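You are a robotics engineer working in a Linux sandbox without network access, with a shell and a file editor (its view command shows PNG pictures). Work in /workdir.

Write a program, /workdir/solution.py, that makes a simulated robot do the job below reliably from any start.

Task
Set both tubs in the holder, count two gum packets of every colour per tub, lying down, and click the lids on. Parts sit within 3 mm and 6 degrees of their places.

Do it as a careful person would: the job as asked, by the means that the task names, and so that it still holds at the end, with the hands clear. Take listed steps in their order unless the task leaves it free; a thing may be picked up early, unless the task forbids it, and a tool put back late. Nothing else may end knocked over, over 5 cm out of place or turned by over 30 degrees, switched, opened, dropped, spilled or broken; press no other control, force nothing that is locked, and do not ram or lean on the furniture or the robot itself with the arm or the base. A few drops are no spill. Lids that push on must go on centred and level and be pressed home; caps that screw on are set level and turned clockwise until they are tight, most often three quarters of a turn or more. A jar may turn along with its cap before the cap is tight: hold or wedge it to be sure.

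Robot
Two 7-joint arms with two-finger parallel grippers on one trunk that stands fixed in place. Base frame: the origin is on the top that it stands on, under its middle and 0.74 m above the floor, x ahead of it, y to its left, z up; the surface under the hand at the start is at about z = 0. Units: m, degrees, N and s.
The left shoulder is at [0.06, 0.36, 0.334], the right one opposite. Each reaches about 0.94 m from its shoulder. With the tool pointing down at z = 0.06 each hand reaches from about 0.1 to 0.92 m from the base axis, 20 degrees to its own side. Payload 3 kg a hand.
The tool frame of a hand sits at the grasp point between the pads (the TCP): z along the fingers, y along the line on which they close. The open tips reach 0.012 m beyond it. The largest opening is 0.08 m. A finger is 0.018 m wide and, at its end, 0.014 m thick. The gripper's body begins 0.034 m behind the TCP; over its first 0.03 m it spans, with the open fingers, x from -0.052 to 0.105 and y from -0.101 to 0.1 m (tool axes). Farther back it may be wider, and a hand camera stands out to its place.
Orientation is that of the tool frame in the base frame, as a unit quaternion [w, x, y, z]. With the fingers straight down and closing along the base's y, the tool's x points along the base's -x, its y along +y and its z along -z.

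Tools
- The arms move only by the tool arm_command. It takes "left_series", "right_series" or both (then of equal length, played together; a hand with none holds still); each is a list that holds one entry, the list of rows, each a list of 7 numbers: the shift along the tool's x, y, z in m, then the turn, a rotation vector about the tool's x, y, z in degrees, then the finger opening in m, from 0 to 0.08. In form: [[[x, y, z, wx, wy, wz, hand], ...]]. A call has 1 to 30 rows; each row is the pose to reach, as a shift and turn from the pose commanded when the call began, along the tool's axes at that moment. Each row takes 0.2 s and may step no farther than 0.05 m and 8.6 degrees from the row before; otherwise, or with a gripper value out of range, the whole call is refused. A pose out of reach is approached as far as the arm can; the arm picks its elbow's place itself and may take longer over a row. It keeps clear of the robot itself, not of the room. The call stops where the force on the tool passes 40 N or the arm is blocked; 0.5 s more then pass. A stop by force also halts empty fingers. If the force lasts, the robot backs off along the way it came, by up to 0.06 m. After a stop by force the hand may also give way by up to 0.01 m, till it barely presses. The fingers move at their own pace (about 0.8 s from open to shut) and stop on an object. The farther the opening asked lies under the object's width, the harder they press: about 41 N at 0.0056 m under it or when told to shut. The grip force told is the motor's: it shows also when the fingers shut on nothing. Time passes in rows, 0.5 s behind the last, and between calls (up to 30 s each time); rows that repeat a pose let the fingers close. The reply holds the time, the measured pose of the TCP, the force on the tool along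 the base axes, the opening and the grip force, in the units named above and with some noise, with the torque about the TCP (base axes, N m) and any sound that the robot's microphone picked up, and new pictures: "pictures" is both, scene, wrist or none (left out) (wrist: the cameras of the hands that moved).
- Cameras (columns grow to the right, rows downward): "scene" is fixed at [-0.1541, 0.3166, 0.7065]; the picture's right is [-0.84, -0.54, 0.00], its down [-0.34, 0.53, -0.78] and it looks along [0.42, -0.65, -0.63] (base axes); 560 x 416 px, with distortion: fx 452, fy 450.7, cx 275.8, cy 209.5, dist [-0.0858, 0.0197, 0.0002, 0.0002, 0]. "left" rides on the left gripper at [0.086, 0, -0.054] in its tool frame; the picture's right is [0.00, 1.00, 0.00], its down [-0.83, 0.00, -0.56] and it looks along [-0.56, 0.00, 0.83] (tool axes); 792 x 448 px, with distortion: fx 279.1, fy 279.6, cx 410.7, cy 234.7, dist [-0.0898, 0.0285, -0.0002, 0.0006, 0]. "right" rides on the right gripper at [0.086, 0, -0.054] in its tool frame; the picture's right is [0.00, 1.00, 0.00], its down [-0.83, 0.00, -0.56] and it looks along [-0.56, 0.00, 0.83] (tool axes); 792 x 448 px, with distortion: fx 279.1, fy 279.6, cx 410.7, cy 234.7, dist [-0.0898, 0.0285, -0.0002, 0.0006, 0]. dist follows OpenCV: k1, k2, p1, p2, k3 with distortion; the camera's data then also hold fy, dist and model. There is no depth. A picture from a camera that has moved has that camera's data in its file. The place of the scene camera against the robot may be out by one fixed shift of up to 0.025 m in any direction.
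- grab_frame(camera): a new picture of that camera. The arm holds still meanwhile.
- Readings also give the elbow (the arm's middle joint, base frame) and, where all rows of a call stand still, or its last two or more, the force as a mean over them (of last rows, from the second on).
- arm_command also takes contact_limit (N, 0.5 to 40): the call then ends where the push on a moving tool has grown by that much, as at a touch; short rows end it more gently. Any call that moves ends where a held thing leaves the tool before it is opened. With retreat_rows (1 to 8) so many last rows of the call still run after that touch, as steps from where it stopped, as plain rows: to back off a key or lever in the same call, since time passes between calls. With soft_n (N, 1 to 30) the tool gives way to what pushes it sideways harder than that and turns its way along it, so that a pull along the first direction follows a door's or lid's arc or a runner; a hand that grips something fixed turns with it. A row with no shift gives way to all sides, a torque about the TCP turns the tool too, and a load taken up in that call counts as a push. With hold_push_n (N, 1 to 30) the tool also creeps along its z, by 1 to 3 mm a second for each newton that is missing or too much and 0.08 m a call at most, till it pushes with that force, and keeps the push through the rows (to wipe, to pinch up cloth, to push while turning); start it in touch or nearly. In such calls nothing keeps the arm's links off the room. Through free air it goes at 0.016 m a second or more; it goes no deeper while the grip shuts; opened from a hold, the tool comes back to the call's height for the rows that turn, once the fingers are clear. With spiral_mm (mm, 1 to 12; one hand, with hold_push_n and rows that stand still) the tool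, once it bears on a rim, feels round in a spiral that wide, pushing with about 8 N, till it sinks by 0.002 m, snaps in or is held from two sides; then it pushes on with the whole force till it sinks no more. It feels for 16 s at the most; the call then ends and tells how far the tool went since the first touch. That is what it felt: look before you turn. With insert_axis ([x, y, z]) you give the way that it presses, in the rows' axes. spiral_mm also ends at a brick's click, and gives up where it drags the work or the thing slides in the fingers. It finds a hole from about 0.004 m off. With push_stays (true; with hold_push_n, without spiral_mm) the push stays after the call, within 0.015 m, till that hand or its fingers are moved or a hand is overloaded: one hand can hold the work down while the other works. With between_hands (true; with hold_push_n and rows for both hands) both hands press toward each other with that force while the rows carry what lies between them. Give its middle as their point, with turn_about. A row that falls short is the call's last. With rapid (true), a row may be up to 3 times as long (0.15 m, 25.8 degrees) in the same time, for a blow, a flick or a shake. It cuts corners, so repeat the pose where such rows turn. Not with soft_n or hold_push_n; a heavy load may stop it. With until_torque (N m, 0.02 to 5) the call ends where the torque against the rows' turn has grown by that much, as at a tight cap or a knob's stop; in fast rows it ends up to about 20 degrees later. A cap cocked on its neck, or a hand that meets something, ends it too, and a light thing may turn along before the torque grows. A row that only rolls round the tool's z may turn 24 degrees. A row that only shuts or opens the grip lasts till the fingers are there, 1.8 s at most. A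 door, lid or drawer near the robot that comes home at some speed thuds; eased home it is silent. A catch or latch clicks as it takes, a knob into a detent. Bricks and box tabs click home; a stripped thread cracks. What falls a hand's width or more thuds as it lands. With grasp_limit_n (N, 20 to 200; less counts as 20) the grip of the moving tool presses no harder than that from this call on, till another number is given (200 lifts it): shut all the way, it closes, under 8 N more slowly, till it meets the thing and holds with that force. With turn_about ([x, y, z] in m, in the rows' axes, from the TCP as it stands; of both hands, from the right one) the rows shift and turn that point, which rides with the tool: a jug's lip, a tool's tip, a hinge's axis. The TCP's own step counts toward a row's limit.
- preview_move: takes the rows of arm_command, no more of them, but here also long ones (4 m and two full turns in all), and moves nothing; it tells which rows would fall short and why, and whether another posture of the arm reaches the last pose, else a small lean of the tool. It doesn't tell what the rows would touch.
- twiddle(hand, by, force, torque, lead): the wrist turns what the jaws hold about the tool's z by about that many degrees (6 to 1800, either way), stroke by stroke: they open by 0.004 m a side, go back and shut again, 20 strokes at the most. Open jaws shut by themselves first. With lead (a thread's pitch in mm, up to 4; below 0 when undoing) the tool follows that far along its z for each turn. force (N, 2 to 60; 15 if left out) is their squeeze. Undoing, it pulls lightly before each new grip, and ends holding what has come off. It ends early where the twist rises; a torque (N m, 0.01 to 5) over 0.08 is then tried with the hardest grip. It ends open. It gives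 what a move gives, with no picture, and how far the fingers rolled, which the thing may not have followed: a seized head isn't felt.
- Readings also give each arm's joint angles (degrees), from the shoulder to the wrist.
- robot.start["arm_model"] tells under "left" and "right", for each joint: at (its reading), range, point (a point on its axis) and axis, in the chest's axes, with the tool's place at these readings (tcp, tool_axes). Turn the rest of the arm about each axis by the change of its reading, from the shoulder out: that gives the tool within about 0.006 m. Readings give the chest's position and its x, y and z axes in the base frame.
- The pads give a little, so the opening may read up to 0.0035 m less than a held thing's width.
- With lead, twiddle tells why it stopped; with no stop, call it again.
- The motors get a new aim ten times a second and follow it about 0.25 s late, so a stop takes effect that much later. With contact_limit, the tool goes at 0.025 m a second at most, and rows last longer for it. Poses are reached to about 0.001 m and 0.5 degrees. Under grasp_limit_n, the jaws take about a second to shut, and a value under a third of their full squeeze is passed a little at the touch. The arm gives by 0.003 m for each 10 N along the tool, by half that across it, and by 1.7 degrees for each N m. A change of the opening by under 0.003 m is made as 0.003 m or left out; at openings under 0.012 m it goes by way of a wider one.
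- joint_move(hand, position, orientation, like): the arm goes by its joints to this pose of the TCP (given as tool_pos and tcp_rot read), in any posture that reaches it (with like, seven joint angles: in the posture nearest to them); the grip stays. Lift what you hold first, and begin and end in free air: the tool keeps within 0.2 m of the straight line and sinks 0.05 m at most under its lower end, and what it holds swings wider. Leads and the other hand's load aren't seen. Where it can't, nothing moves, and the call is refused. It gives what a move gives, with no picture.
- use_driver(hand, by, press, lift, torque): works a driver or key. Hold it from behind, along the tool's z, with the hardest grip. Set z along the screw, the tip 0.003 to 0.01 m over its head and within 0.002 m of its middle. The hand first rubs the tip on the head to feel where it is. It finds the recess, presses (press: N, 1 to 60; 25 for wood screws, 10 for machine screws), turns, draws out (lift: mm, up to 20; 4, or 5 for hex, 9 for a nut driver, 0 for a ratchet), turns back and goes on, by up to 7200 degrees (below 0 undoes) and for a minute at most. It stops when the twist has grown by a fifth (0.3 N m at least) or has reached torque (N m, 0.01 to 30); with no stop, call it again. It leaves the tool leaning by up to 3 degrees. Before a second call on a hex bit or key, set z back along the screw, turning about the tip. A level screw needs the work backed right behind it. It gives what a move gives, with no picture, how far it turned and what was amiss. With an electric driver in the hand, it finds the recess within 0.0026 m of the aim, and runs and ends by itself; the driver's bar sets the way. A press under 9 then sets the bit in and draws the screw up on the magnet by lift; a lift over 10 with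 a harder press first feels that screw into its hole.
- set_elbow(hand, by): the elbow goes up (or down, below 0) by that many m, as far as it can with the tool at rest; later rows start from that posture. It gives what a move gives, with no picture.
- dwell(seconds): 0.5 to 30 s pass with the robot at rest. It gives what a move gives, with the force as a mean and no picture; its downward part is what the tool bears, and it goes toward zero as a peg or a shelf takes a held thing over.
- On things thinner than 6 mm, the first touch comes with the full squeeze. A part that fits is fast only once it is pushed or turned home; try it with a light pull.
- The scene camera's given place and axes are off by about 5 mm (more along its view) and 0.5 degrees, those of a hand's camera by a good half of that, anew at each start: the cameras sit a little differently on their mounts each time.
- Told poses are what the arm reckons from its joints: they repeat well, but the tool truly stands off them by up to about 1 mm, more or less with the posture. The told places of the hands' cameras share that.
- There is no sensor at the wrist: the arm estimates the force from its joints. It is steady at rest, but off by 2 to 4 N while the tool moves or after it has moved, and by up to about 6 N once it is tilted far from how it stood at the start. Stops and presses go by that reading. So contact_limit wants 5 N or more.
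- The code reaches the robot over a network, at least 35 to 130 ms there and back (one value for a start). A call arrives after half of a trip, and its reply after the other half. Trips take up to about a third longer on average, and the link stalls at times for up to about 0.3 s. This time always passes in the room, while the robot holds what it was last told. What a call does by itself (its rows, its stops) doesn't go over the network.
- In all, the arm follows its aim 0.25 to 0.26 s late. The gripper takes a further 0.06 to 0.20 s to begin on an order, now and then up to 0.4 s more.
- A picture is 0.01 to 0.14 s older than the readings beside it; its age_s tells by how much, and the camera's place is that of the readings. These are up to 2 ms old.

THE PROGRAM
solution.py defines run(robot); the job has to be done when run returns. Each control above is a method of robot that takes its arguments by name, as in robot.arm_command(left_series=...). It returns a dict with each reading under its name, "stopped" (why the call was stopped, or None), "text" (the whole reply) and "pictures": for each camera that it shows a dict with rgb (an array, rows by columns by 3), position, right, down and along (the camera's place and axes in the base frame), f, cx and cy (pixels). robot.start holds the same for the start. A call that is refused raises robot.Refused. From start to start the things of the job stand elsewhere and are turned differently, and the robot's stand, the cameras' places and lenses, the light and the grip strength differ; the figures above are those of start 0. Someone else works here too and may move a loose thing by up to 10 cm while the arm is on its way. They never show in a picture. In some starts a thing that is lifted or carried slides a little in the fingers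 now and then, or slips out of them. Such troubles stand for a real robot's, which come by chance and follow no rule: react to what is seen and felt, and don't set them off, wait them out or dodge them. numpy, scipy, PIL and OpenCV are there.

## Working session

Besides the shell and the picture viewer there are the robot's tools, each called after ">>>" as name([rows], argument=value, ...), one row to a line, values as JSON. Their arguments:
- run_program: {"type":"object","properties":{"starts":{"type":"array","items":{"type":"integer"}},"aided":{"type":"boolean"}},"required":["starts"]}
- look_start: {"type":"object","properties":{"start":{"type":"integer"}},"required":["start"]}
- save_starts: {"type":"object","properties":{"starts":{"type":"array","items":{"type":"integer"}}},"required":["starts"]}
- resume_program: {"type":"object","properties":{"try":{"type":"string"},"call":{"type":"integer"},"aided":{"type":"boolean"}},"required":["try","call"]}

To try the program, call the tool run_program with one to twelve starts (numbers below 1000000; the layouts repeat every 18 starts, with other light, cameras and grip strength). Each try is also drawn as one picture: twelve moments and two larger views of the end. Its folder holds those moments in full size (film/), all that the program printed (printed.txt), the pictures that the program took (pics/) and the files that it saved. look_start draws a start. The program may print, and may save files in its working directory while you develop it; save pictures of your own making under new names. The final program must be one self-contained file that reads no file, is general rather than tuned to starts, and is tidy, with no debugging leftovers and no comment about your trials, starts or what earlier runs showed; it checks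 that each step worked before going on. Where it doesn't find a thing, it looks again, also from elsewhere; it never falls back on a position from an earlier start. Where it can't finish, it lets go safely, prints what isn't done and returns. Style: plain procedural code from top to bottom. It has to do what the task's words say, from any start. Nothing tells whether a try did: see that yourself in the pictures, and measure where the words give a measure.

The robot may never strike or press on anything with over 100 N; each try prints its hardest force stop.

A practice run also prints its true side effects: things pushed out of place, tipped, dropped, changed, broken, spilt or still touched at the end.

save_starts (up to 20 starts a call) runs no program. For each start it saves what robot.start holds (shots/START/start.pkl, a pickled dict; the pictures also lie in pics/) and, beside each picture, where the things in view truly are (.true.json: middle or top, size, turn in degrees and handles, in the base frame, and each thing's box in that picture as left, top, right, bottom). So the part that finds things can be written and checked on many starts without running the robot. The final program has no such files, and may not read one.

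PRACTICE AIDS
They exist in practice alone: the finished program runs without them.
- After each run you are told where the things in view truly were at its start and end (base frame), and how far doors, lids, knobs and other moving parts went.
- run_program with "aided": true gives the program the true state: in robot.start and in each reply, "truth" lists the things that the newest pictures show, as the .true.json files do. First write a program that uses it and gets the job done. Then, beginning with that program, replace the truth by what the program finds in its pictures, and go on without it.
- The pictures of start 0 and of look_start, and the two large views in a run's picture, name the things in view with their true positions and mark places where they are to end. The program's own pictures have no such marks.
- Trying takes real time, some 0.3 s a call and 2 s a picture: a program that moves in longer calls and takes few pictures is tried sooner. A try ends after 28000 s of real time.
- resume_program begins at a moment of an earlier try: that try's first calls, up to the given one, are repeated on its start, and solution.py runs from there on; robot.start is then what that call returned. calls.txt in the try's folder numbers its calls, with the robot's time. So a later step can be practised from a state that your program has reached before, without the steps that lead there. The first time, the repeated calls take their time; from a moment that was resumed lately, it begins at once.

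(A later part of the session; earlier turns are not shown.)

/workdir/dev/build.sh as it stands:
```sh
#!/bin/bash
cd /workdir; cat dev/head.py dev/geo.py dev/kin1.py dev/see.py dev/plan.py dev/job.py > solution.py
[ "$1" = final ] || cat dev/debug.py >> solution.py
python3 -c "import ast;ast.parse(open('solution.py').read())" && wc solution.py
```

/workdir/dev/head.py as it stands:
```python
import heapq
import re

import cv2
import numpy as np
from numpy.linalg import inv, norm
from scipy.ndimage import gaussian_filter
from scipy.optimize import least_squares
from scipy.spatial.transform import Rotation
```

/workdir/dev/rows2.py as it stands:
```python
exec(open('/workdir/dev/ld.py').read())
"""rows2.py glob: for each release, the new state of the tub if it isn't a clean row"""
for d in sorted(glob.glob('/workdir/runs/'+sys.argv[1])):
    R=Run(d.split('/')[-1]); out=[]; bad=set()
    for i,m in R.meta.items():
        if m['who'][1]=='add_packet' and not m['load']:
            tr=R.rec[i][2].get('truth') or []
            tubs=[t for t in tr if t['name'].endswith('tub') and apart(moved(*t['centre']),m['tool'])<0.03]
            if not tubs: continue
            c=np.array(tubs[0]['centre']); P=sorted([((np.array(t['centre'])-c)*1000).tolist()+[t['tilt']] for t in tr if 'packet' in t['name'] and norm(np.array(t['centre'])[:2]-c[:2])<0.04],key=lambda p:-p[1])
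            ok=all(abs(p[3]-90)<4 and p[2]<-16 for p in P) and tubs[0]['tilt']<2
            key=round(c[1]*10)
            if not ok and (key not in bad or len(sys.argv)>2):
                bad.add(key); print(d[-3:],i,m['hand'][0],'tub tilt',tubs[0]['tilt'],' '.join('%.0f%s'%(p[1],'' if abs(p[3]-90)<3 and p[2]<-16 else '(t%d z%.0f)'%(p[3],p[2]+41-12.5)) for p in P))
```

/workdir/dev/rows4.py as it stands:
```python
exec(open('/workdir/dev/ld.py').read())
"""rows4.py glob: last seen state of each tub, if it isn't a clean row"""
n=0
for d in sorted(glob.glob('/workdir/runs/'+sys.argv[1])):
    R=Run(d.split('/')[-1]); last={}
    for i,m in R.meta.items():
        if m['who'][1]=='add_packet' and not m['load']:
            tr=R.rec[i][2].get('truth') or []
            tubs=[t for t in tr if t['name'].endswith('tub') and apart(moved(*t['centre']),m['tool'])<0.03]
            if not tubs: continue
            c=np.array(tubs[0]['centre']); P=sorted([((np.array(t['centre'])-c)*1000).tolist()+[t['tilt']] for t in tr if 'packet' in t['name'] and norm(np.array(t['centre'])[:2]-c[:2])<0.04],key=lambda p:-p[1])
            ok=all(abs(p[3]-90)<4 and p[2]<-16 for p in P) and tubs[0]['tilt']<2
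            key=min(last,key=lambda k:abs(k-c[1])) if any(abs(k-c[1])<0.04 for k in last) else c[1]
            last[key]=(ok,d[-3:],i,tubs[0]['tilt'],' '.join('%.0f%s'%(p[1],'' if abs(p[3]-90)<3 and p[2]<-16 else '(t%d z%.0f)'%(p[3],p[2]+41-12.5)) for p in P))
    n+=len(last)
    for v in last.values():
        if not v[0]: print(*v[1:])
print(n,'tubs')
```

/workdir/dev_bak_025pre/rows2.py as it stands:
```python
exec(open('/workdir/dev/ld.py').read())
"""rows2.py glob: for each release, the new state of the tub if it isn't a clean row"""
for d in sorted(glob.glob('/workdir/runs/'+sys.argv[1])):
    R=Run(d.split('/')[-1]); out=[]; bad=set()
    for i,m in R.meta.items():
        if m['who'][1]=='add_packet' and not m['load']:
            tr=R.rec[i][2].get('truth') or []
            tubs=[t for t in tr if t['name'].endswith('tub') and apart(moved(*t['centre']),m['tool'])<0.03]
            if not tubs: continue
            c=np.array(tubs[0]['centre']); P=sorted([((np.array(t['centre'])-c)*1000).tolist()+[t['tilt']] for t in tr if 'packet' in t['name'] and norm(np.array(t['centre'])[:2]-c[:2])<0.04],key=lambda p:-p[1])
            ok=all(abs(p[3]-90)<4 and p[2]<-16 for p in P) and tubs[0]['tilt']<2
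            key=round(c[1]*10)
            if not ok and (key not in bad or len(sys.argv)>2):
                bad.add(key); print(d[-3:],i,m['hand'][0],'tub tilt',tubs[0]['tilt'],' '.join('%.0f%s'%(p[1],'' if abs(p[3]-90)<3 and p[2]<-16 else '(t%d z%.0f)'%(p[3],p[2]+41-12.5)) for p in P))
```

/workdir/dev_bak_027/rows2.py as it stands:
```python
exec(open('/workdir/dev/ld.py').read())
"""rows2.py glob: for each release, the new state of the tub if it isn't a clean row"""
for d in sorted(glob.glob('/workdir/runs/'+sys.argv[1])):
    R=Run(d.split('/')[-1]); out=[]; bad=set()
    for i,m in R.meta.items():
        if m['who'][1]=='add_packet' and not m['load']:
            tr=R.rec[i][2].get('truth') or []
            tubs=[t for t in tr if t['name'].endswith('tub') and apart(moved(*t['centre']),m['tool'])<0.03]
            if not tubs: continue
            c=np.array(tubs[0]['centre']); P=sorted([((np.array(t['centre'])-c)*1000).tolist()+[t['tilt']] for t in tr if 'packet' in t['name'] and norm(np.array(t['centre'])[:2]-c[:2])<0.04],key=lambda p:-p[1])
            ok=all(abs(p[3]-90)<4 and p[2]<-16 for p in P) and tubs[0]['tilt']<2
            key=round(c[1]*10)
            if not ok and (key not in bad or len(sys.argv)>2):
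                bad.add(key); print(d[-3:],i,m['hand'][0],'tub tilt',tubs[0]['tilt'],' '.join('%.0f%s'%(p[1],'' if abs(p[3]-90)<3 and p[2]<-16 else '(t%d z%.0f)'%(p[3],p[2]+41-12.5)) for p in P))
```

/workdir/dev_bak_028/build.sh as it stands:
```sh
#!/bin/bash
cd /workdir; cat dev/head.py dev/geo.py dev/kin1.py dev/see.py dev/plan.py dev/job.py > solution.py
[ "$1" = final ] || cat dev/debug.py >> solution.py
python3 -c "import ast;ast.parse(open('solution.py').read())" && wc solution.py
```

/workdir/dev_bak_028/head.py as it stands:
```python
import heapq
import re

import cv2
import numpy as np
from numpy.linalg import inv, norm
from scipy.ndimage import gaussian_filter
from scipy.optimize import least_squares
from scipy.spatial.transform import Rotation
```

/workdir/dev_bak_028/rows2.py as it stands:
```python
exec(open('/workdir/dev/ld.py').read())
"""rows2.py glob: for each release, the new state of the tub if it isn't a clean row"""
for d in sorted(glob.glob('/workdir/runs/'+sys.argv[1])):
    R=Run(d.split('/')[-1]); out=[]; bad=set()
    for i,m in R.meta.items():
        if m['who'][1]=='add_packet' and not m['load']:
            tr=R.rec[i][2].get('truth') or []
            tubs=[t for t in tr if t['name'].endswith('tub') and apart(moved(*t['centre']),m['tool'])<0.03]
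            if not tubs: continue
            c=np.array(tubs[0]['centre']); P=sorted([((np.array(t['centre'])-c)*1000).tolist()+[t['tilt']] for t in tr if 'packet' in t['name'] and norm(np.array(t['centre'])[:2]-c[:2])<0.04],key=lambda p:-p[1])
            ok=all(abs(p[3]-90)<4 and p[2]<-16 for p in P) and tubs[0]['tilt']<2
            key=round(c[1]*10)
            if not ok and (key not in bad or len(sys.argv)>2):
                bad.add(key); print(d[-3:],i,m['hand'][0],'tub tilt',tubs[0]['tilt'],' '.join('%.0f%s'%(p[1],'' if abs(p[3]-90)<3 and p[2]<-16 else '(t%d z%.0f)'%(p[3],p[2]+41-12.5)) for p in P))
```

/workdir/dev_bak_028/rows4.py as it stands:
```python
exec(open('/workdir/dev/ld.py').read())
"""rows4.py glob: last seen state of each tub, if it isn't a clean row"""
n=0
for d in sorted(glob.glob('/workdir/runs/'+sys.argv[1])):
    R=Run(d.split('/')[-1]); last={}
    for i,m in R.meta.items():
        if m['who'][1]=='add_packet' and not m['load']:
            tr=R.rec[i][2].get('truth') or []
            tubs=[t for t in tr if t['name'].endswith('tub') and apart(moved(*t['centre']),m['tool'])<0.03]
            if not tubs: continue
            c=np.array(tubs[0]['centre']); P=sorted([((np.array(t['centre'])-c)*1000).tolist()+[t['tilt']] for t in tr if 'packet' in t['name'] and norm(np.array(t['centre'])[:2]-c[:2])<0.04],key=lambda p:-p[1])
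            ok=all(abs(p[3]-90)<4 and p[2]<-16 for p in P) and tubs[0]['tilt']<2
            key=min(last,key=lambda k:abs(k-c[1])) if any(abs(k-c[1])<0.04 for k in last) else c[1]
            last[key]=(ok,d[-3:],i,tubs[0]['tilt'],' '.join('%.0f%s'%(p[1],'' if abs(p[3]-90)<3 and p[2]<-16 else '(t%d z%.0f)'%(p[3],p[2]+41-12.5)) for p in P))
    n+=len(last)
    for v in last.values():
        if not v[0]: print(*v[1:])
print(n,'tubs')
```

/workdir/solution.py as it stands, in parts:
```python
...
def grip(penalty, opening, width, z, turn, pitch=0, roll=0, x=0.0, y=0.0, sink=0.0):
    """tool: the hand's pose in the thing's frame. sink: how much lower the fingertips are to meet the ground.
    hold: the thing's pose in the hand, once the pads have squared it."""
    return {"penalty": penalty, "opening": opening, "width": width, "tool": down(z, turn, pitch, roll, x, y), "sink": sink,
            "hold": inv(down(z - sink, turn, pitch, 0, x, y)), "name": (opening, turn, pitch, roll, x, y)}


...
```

```bash
cd /workdir; python3 dev/rows2.py '029*'; echo; python3 dev/rows4.py '029*'; for r in 302 304 309; do echo "--- $r"; grep '!!!!!\|== easing\|== made\|===== [fst]' runs/029_start$r/log.txt | cut -c1-220; done
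```

```text
24 tubs
--- 302
===== seat_tub
===== seat_tub
== easing ('rack', '(0.2891 -0.3867 0.0000 y90.1)', ('left', (0.06, 0, 0, 0, -0.046, 0.039), 0), np.float64(2.2), '(0.3221 -0.3867 0.0000 y90.1)') 4s
!!!!! Setback: a lid is not where it was
===== find_again
== made out ('lid', '(0.0373 0.1221 0.0000 y84.4)', 'up', array([ 0., -0.,  1.]), 0.97, '') 16s
== made out ('lid', '(0.0370 0.1225 0.0000 y84.4)', 'up', array([-0., -0.,  1.]), 0.99, '') 25s
!!!!! Setback: the left arm has no clear way
!!!!! Setback: the left arm has no clear way
== easing ('lid', '(0.0370 0.1225 0.0000 y84.4)', ('right', (0.02, 120, -15, 0, 0.015, 0.0), 0), np.float64(9.9), '(0.0700 0.1225 0.0000 y84.4)') 3s
===== tidy_rack
===== tidy_rack
!!!!! Both tubs are filled and closed.
--- 304
===== seat_tub
===== seat_tub
== easing ('rack', '(0.1462 0.1803 0.0000 y87.2)', ('right', (0.06, 0, 0, 0, 0, 0.039), 0), np.float64(2.8), '(0.1187 0.1327 0.0000 y47.2)') 14s
!!!!! Setback: the left hand was held up
!!!!! Setback: the left hand was held up
== easing ('rack', '(0.1097 0.1234 0.0000 y47.4)', ('right', (0.06, 180, 0, 0, -0.046, 0.039), 0), np.float64(2.4), '(0.1383 0.1399 0.0000 y29.4)') 5s
== easing ('rack', '(0.1375 0.1406 0.0000 y29.2)', ('right', (0.06, 0, 0, 0, -0.046, 0.039), 0), np.float64(1.3), '(0.1375 0.1736 0.0000 y29.2)') 2s
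===== tidy_rack
===== tidy_rack
!!!!! Both tubs are filled and closed.
--- 309
===== seat_tub
!!!!! Setback: the tub is not in the left hand
===== find_again
== made out ('tub', '(0.2837 -0.0881 0.0410 y101.8)', 'up', array([-0.99,  0.14,  0.01]), 0.9, 'err[-0.3 0.0 -0.8 mm -2.2 deg tilt 90]') 19s
== made out ('tub', '(0.2841 -0.0885 0.0390 y101.9)', 'up', array([-1.,  0.,  0.]), 0.89, 'err[0.1 -0.3 -3.0 mm -2.1 deg tilt 90]') 20s
===== seat_tub
===== seat_tub
== easing ('tub', '(0.2841 -0.0885 0.0390 y101.9)', ('right', (0.02, 240, 0, 0, 0, 0.0), 0), np.float64(0.3), '(0.2676 -0.1171 0.0390 y101.9)') 9s
!!!!! Setback: the fingertips did not touch as planned
===== seat_tub
== easing ('tub', '(0.2856 -0.0923 0.0390 y102.3)', ('right', (0.02, 200, 0, 0, 0, 0.0), 0), np.float64(0.4), '(0.2691 -0.1209 0.0390 y102.3)') 9s
!!!!! Setback: the fingertips did not touch as planned
===== seat_tub
== easing ('tub', '(0.2832 -0.0873 0.0390 y98.7)', ('right', (0.02, 20, 0, 0, 0, 0.0), 0), np.float64(0.4), '(0.2667 -0.1159 0.0390 y98.7)') 8s
== easing ('tub', '(0.2661 -0.1157 0.0390 y85.3)', ('right', (0.012, 180, 60), 0), np.float64(2.3), '(0.2500 -0.1000 0.0000 y135.0)') 6s
!!!!! Setback: a tub is not where it was
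===== find_again
== made out ('tub', '(0.2700 -0.1000 0.0390 y34.3)', 'up', array([-1.,  0.,  0.]), 0.86, 'err[-1.7 -0.2 -2.0 mm 21.3 deg tilt 87]') 16s
===== seat_tub
== easing ('tub', '(0.2700 -0.1000 0.0390 y34.3)', ('right', (0.012, 180, 60), 0), np.float64(5.8), '(0.2500 -0.1000 0.0000 y135.0)') 6s
===== set_down right
===== find_again
== made out ('tub', '(0.2510 -0.1016 0.0000 y134.8)', 'up', array([-0., -0.,  1.]), 0.82, 'err[-1.0 -1.6 0.0 mm -0.2 deg tilt 0]') 18s
== easing ('lid', '(0.4050 0.1092 0.0000 y64.7)', ('left', (0.02, 120, 0, 0, 0, 0.0), 0), np.float64(0.2), '(0.4215 0.1377 0.0000 y64.7)') 1s
===== tidy_rack
===== tidy_rack
!!!!! Both tubs are filled and closed.
```

```bash
cd /workdir; dev/lg 029_start304 385 425 | cut -c1-260; grep -n "tidy_rack" -A60 runs/029_start304/log.txt | cut -c1-200 | head -70
```

```text
385 t704 feel_down<join_row r [0.2205, -0.1288, 0.069] F [1.4, -1.4, 2.0] op 0.007 [29, -1, 30, 172, 35, 14, -155]   
386 t705 feel_down<join_row r [0.2216, -0.1283, 0.0492] F [1.3, 0.4, 1.2] op 0.007 [29, 6, 30, 171, 33, 8, -155]   
387 t706 join_row<add_packet r [0.2211, -0.1398, 0.0491] F [-0.4, -0.1, -0.6] op 0.007 [34, 4, 21, 172, 16, 11, -141]   
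388 t708 join_row<add_packet r [0.221, -0.1363, 0.0487] F [-0.3, -1.5, -0.3] op 0.007 [33, 5, 23, 172, 20, 10, -144]   
389 t709 let_go<add_packet r [0.221, -0.1364, 0.0486] F [-0.2, -1.5, -0.3] op 0.012 [33, 5, 23, 172, 20, 10, -144]   
390 t710 add_packet<keep_trying r [0.2207, -0.1326, 0.1246] F [0.5, 0.3, -1.1] op 0.012 [36, -18, 23, 174, 28, 30, -148]   
391 t712 snap<add_packet r [0.2208, -0.1325, 0.1245] F [0.5, 0.4, -0.8] op 0.0279 [36, -18, 23, 174, 28, 30, -148]   
     in tub [(-15, 0, 15, 1, 90), (-5, -1, 15, 0, 90), (8, -1, 15, 1, 90), (16, 0, 15, 1, 90), (24, -1, 15, 1, 90), (32, -3, 15, 1, 90)]
     in tub [(-17, -1, 15, 1, 90), (-5, 0, 15, 1, 90), (14, -1, 15, 0, 90), (22, 1, 15, 0, 90), (30, -2, 15, 0, 90)]
===== add_packet
== come_down ('purple', '(0.2086 -0.3285 0.0085 y4.3)', ('left', (0.028, 180, 0, 0, 0.0, 0.0), 0.8), (4.7), 'None')
392 t715 hop<travel joint r [0.439, -0.5022, 0.1704] F [1.2, -0.1, 0.4] op 0.0279 [-57, -7, 36, 152, 15, 39, -79] like-off 0  
393 t719 hop<travel joint r [-0.0225, -0.8791, 0.241] F [1.4, -0.9, 1.1] op 0.0279 [-149, 4, 49, 130, 3, 47, -10] like-off 1  
394 t724 hop<travel joint l [0.4645, 0.6429, 0.2805] F [0.9, -0.8, 0.7] op 0.0279 [-64, -6, 29, 132, 2, 54, -27] like-off 5  
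395 t727 hop<travel joint l [0.4575, 0.1309, 0.3328] F [0.3, -0.3, 1.2] op 0.0279 [28, -15, 2, 135, 0, 60, -44] like-off 2  
396 t730 hop<travel joint l [0.2472, -0.3196, 0.1394] F [0.9, 0.0, 2.6] op 0.0279 [36, 55, 52, 86, -47, 62, -77] like-off 2  
397 t731 snap<come_down l [0.2473, -0.3194, 0.1395] F [0.8, 0.0, 2.7] op 0.0279 [36, 55, 52, 86, -47, 62, -77]   
     refit rack True [0.56, 0.55, 0.42, 0.33, 0.14, 0.55] (0.2489 -0.3027 0.0000 y95.4) moved 3.1  0.2s
     refit purple True [0.95] (0.2122 -0.3288 0.0085 y5.7) moved 0.4 err[1.2 0.2 0.0 mm -0.3 deg tilt 90] 0.0s
398 t732 come_down<take l [0.2128, -0.3295, 0.0707] F [1.1, -0.6, 3.1] op 0.0279 [41, 61, 48, 84, -50, 58, -72]   
399 t733 snap<come_down l [0.2128, -0.329, 0.0705] F [1.4, -0.6, 2.9] op 0.0279 [41, 61, 48, 85, -50, 58, -72]   
     refit purple True [0.83] (0.2122 -0.3288 0.0085 y5.2) moved 0.0 err[1.2 0.2 0.0 mm -0.8 deg tilt 90] 0.0s
400 t734 take<fetch l [0.2126, -0.329, 0.0673] F [1.8, -1.3, 2.2] op 0.0279 [41, 61, 48, 85, -50, 57, -72]   {'left hand out of reach, approached as fa': "row 2 (row 2: the arm would meet the robot's body; shor
!!!!! Setback: the left hand was held up
401 t735 rise<keep_trying l [0.2127, -0.329, 0.0693] F [1.1, -1.1, 1.5] op 0.0279 [41, 61, 48, 85, -50, 57, -72]   {'left hand out of reach, approached as fa': "row 1 (row 1: the arm would meet the robot's body
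===== add_packet
== come_down ('purple', '(0.2122 -0.3288 0.0085 y5.2)', ('left', (0.028, 180, 0, 0, 0.0, 0.0), 0), (2.7), 'None')
402 t736 hop<travel joint l [0.2121, -0.3286, 0.1403] F [1.0, -2.6, 0.0] op 0.0279 [39, 54, 52, 86, -46, 62, -74] like-off 0  
403 t737 snap<come_down l [0.2121, -0.3288, 0.1401] F [1.1, -2.6, 0.1] op 0.0279 [39, 55, 52, 86, -46, 62, -74]   
     refit rack True [0.63, 0.62, 0.43, 0.42, 0.62] (0.2473 -0.3033 0.0000 y95.5) moved 1.7  0.2s
     refit purple True [0.98] (0.2106 -0.3294 0.0085 y5.3) moved 0.2 err[-0.4 -0.4 0.0 mm -0.7 deg tilt 90] 0.0s
404 t738 come_down<take l [0.2111, -0.3292, 0.1077] F [-0.2, -0.9, 1.1] op 0.0279 [40, 57, 49, 86, -48, 60, -73]   {'left hand out of reach, approached as fa': "row 2 (row 2: the arm would meet the robot's body
!!!!! Setback: the left hand was held up
405 t739 rise<keep_trying l [0.2113, -0.3284, 0.1497] F [-0.4, -0.3, -0.2] op 0.0279 [39, 53, 52, 86, -45, 63, -74]   
===== add_packet
== come_down ('purple', '(0.2106 -0.3294 0.0085 y5.3)', ('left', (0.028, 180, -8, 0, 0.0, 0.0), 0), (4.0), 'None')
406 t741 hop<travel joint l [0.2068, -0.3262, 0.2103] F [0.4, 1.1, -0.2] op 0.0279 [45, 43, 42, 85, -26, 64, -84] like-off 0  
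407 t742 hop<travel joint l [0.21, -0.3298, 0.1398] F [0.2, 0.3, 2.7] op 0.0279 [48, 48, 37, 86, -22, 56, -87] like-off 0  
408 t743 snap<come_down l [0.2102, -0.3295, 0.1396] F [0.0, 0.3, 3.0] op 0.0279 [48, 48, 37, 87, -22, 56, -87]   
     refit rack True [0.73] (0.2475 -0.3028 0.0000 y95.6) moved 0.5  0.0s
     refit purple True [0.89] (0.2109 -0.3289 0.0085 y5.3) moved 0.0 err[-0.1 0.1 0.0 mm -0.7 deg tilt 90] 0.0s
409 t744 come_down<take l [0.2107, -0.3287, 0.0686] F [0.5, -0.5, 1.2] op 0.0279 [50, 54, 34, 86, -25, 50, -86]   
410 t745 snap<come_down l [0.2107, -0.3285, 0.0689] F [0.6, -0.5, 1.4] op 0.0279 [50, 54, 34, 86, -25, 50, -86]   
     refit purple True [0.76] (0.2108 -0.3284 0.0085 y4.3) moved 0.5 err[-0.2 0.6 0.0 mm -1.7 deg tilt 90] 0.0s
411 t747 take<fetch l [0.2112, -0.3286, 0.0357] F [1.3, -1.3, 3.2] op 0.0279 [50, 58, 32, 84, -26, 48, -87]   
412 t748 shut<take l [0.2113, -0.3286, 0.0358] F [1.3, -1.3, 3.5] op 0.007 [50, 58, 32, 84, -26, 48, -87]   
413 t749 take<fetch l [0.2118, -0.3286, 0.0472] F [0.9, -2.0, 0.6] op 0.007 [50, 57, 33, 85, -26, 49, -87]   
414 t751 rise<take l [0.2117, -0.3287, 0.141] F [-0.2, -0.9, 1.2] op 0.007 [47, 48, 37, 86, -22, 56, -88]   
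415 t753 hop<travel joint l [0.2907, -0.1318, 0.1745] F [1.4, -1.2, 1.5] op 0.007 [48, 14, 16, 126, 5, 44, -120] like-off 1  
416 t754 hop<travel joint l [0.2207, -0.1321, 0.125] F [-0.1, 0.0, 1.6] op 0.007 [47, 17, 23, 132, 2, 35, -112] like-off 2  
417 t755 snap<join_row l [0.2209, -0.1321, 0.1251] F [-0.1, 0.0, 1.5] op 0.007 [47, 17, 23, 132, 2, 35, -112]   
     hold err[-0.1 -0.1 1.1 mm 0.2 deg tilt 90]
     entry 5.5 -> 4.5
418 t756 feel_down<pass_rim l [0.2205, -0.1277, 0.1123] F [-0.5, -1.9, 1.3] op 0.007 [47, 19, 22, 132, 0, 35, -111]   
419 t758 feel_down<pass_rim l [0.2201, -0.1281, 0.0906] F [0.4, -0.4, 3.3] op 0.007 [48, 22, 22, 132, -2, 32, -110]   
420 t759 join_row<add_packet l [0.2204, -0.1278, 0.0684] F [0.4, -0.8, 3.2] op 0.007 [49, 25, 21, 131, -4, 30, -109]   
421 t760 feel_down<join_row l [0.2209, -0.1289, 0.0683] F [0.2, -0.6, 2.1] op 0.007 [49, 25, 21, 131, -4, 30, -109]   
422 t762 feel_down<join_row l [0.2207, -0.1285, 0.0491] F [0.6, -0.6, 1.6] op 0.007 [49, 28, 20, 130, -5, 28, -108]   
423 t763 join_row<add_packet l [0.221, -0.1393, 0.0489] F [1.7, -0.4, 2.1] op 0.007 [48, 29, 21, 131, -4, 22, -110]   
424 t764 join_row<add_packet l [0.2208, -0.1363, 0.0486] F [0.7, -1.7, 0.6] op 0.007 [48, 28, 21, 131, -4, 23, -110]   
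425 t765 let_go<add_packet l [0.2208, -0.1363, 0.0486] F [0.7, -1.6, 0.7] op 0.012 [48, 28, 21, 131, -4, 23, -110]   
766:===== tidy_rack
767:===== tidy_rack
768-== come_down ('rack', '(0.1345 0.1724 0.0000 y29.7)', ('right', (0.06, 180, 0, 0, 0, 0.039), 0), np.float64(1.0), '(0.1417 0.1904 -0.0000 y87.0)')
769-548 t984 hop<travel joint r [0.1537, 0.1385, 0.1397] F [0.7, -1.0, 0.7] op 0.0 [45, 14, 34, 136, -14, 33, 60] like-off 1  
770-549 t985 snap<come_down arm_c r [0.1538, 0.1385, 0.1397] F [0.8, -1.1, 0.7] op 0.0604 [45, 14, 34, 136, -14, 33, 59]   
771-     refit rack True [0.74] (0.1340 0.1690 0.0000 y27.1) moved 3.5  0.0s
772-550 t986 come_down<shift arm_c r [0.1515, 0.135, 0.0545] F [0.7, -1.5, 1.3] op 0.0604 [53, 26, 23, 135, -27, 24, 72]   
773-551 t987 snap<come_down arm_c r [0.1516, 0.1348, 0.0547] F [0.7, -1.5, 1.2] op 0.0604 [53, 26, 23, 135, -27, 23, 72]   
774-     refit rack True [0.73] (0.1339 0.1685 0.0000 y27.3) moved 0.4  0.0s
775-552 t989 touch_down<shift arm_c r [0.1519, 0.1337, 0.0329] F [0.3, -0.3, 1.4] op 0.0604 [54, 29, 21, 134, -29, 21, 73]   
776-553 t992 touch_down<shift arm_c r [0.151, 0.1338, 0.0201] F [0.3, -0.4, 1.8] op 0.0604 [56, 31, 19, 133, -30, 20, 74]  STOP stopped in row 10 (right hand): the force on the tool changed by as much
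777-554 t992 touch_down<shift arm_c r [0.1523, 0.1335, 0.0211] F [-0.3, -0.6, 1.0] op 0.0604 [56, 31, 20, 133, -30, 20, 74]   
778-555 t994 shut<shift arm_c r [0.1522, 0.1332, 0.0211] F [0.5, -0.4, 1.2] op 0.0515 [55, 31, 20, 133, -30, 20, 74]   
779:556 t998 shift<tidy_rack arm_c r [0.1816, 0.1887, 0.0211] F [0.1, 0.0, 0.3] op 0.0515 [44, 40, 31, 120, -40, 31, 18]   
780:557 t999 shift<tidy_rack arm_c r [0.1817, 0.1887, 0.0211] F [0.0, -0.2, 0.1] op 0.0604 [44, 41, 31, 120, -40, 31, 17]   
781-558 t1000 rise<shift arm_c r [0.1821, 0.1878, 0.1401] F [0.7, -0.7, 0.0] op 0.0604 [34, 26, 43, 124, -26, 40, 8]   
782-559 t1001 snap<shift arm_c r [0.182, 0.1886, 0.14] F [0.7, -1.0, 0.2] op 0.0604 [34, 26, 43, 123, -26, 41, 8]   
783-     refit rack True [0.76] (0.1434 0.1903 0.0000 y87.0) moved 0.8  0.0s
784-560 t1003 let_go<come_clear arm_c r [0.182, 0.1886, 0.14] F [0.6, -1.1, 0.2] op 0.08 [34, 26, 43, 123, -26, 41, 8]   
785-561 t1004 let_go<come_clear arm_c l [-0.0221, 0.8777, 0.241] F [0.7, -1.6, 2.9] op 0.0798 [-146, 4, 46, 130, 3, 47, -10]   
786-562 t1007 hop<travel joint r [0.5206, -0.3583, 0.3331] F [1.1, -0.4, 1.9] op 0.08 [-3, -15, 3, 135, 1, 60, -1] like-off 3  
787-563 t1011 hop<travel joint r [0.3776, -0.7379, 0.2796] F [1.4, 0.0, 1.0] op 0.08 [-70, -5, 21, 132, 1, 54, -5] like-off 4  
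788-564 t1014 hop<travel joint r [-0.0228, -0.8781, 0.2411] F [1.4, 0.4, 0.4] op 0.08 [-143, 3, 42, 130, 4, 47, -11] like-off 8  
789-!!!!! Both tubs are filled and closed.
```

View /workdir/runs/029_start304/film.png

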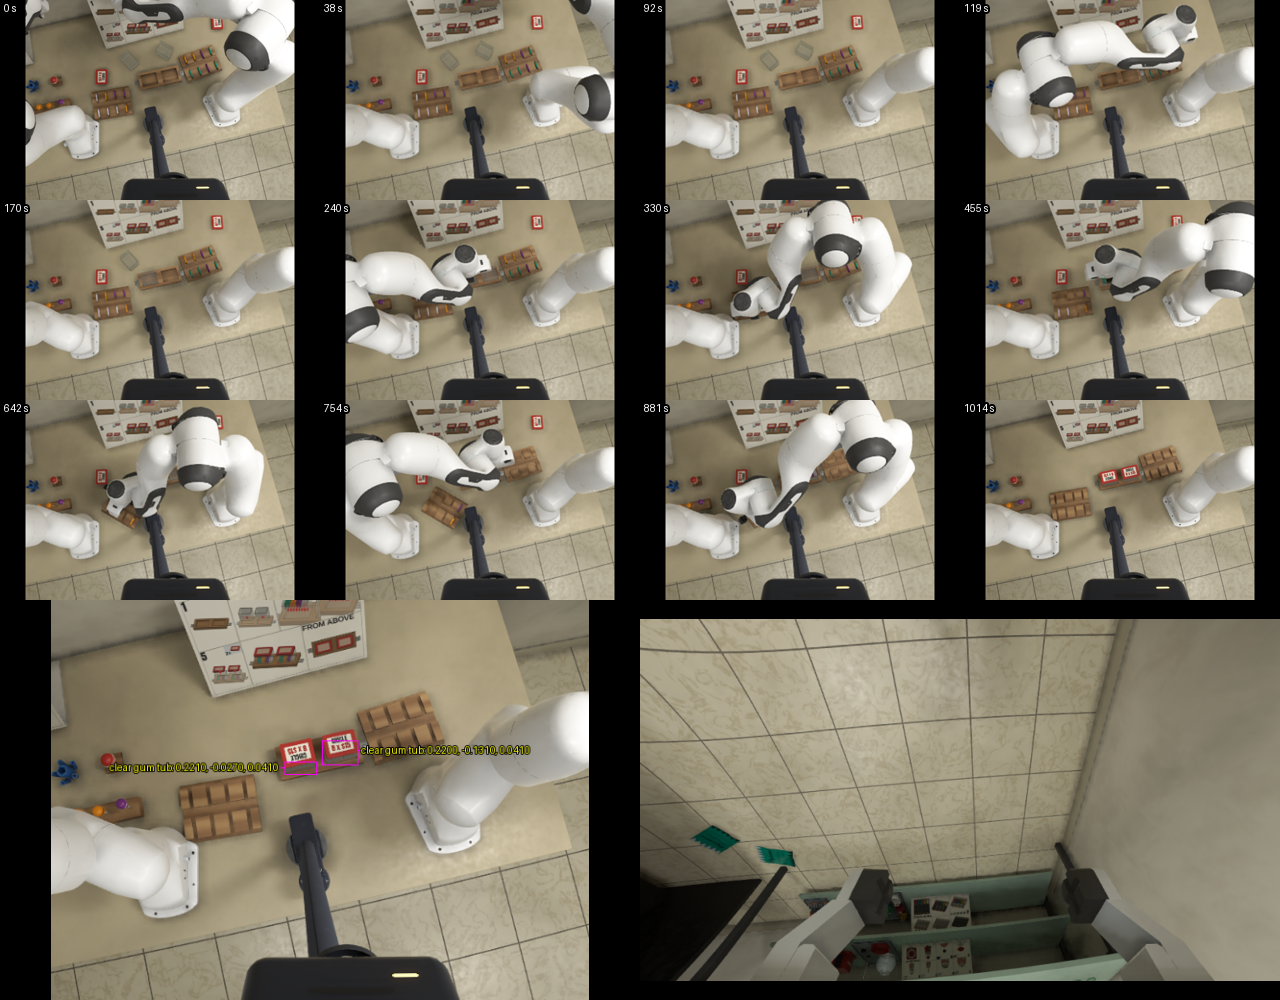

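```bash
cd /workdir; cat > /tmp/doc.txt <<'EOF'
"""Sets two tubs in their holder, fills each with two gum packets of every colour and clicks the lids on.

The hand cameras find the things by fitting their outlines, and look again before each grip. The tubs are seated by
touch, the packets are laid in a row on their long edges, and the lids are pressed home. A step that does not check
out raises Setback: the hands then come clear, whatever has strayed is looked for, and the step starts anew.
"""
EOF
cat /tmp/doc.txt dev/head.py > /tmp/h.py && mv /tmp/h.py dev/head.py; dev/build.sh final; python3 dev/unused.py; grep -n "open(\|pickle\|truth\|import " solution.py; grep -n "#" solution.py | cut -c1-190; grep -n "print(" solution.py; cp solution.py /workdir/sol_030.py
```

```text
 1827 11723 90421 solution.py
unused def run
once ['constant', 'snap', 'blocked', 'wrist', 'ignore', 'nan', '_tcp_rot', 'heard', 'camera', 'f', 'fy', 'cx', 'cy', 'text', '_tool_pos', '_opening', '_ft_force', 'rgb', '_series', 'down', 'along']
undefined ['rest']
longest [153, 152, 152, 152, 151, 151, 148, 147, 147, 146, 144, 144] 22
7:import heapq
8:import re
10:import cv2
11:import numpy as np
12:from numpy.linalg import inv, norm
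13:from scipy.ndimage import gaussian_filter
14:from scipy.optimize import least_squares
15:from scipy.spatial.transform import Rotation
18:# ---------------------------------------------------------------- poses and shapes
89:# ---------------------------------------------------------------- the robot's build
104:# Balls that cover the robot: (link,) middle, radius. Those of the elbow and of the feet include the room that is needed round them.
133:# ---------------------------------------------------------------- the things of the job
134:# A thing's frame lies under its middle, with x along its length.
143:# The order in which the packets go in, and the strokes along the tub (mm) with which each pushes the others into the row.
146:# Where each is let go (mm): how far along at most, and how much higher. Low, so that it stays on its edge, but with the
147:# fingers clear of the rim and of the row.
158:# The table stands in a corner. The arms keep this side of the wall on their left, hardly farther out than they are parked.
161:# look, levels, quantile, window, band: how a thing shows on a chart of the table. outlines: its shapes, each with the
162:# step in colour from outside to inside. top: the outline that tells its top. least, close, loose: how well it has to fit.
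189:# The ways in which a thing is set down, each a turn farther from standing. A lid that is let go aslant falls the right way up.
192:# Shifts (mm, along and across) at which a tub is tried in its pocket.
197:# What each kind of thing may come to lie on when it falls.
201:# What the program has found out so far.
212:# ---------------------------------------------------------------- the arms' joints
262:# ---------------------------------------------------------------- pictures
338:# ---------------------------------------------------------------- outlines
445:# ---------------------------------------------------------------- searching the table
632:# ---------------------------------------------------------------- keeping clear
836:# ---------------------------------------------------------------- choosing grips
1112:# ---------------------------------------------------------------- moving
1251:# ---------------------------------------------------------------- looking
1450:# ---------------------------------------------------------------- taking and moving things
1614:# ---------------------------------------------------------------- the steps of the job
1447:    print(f"A {thing['kind']} packet slipped over a tub and shows nowhere outside; it is counted as lying in that tub.")
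1610:            print("Setback:", setback)
1827:    print("Not done: " + "; ".join(undone) if undone else "Both tubs are filled and closed.")
```

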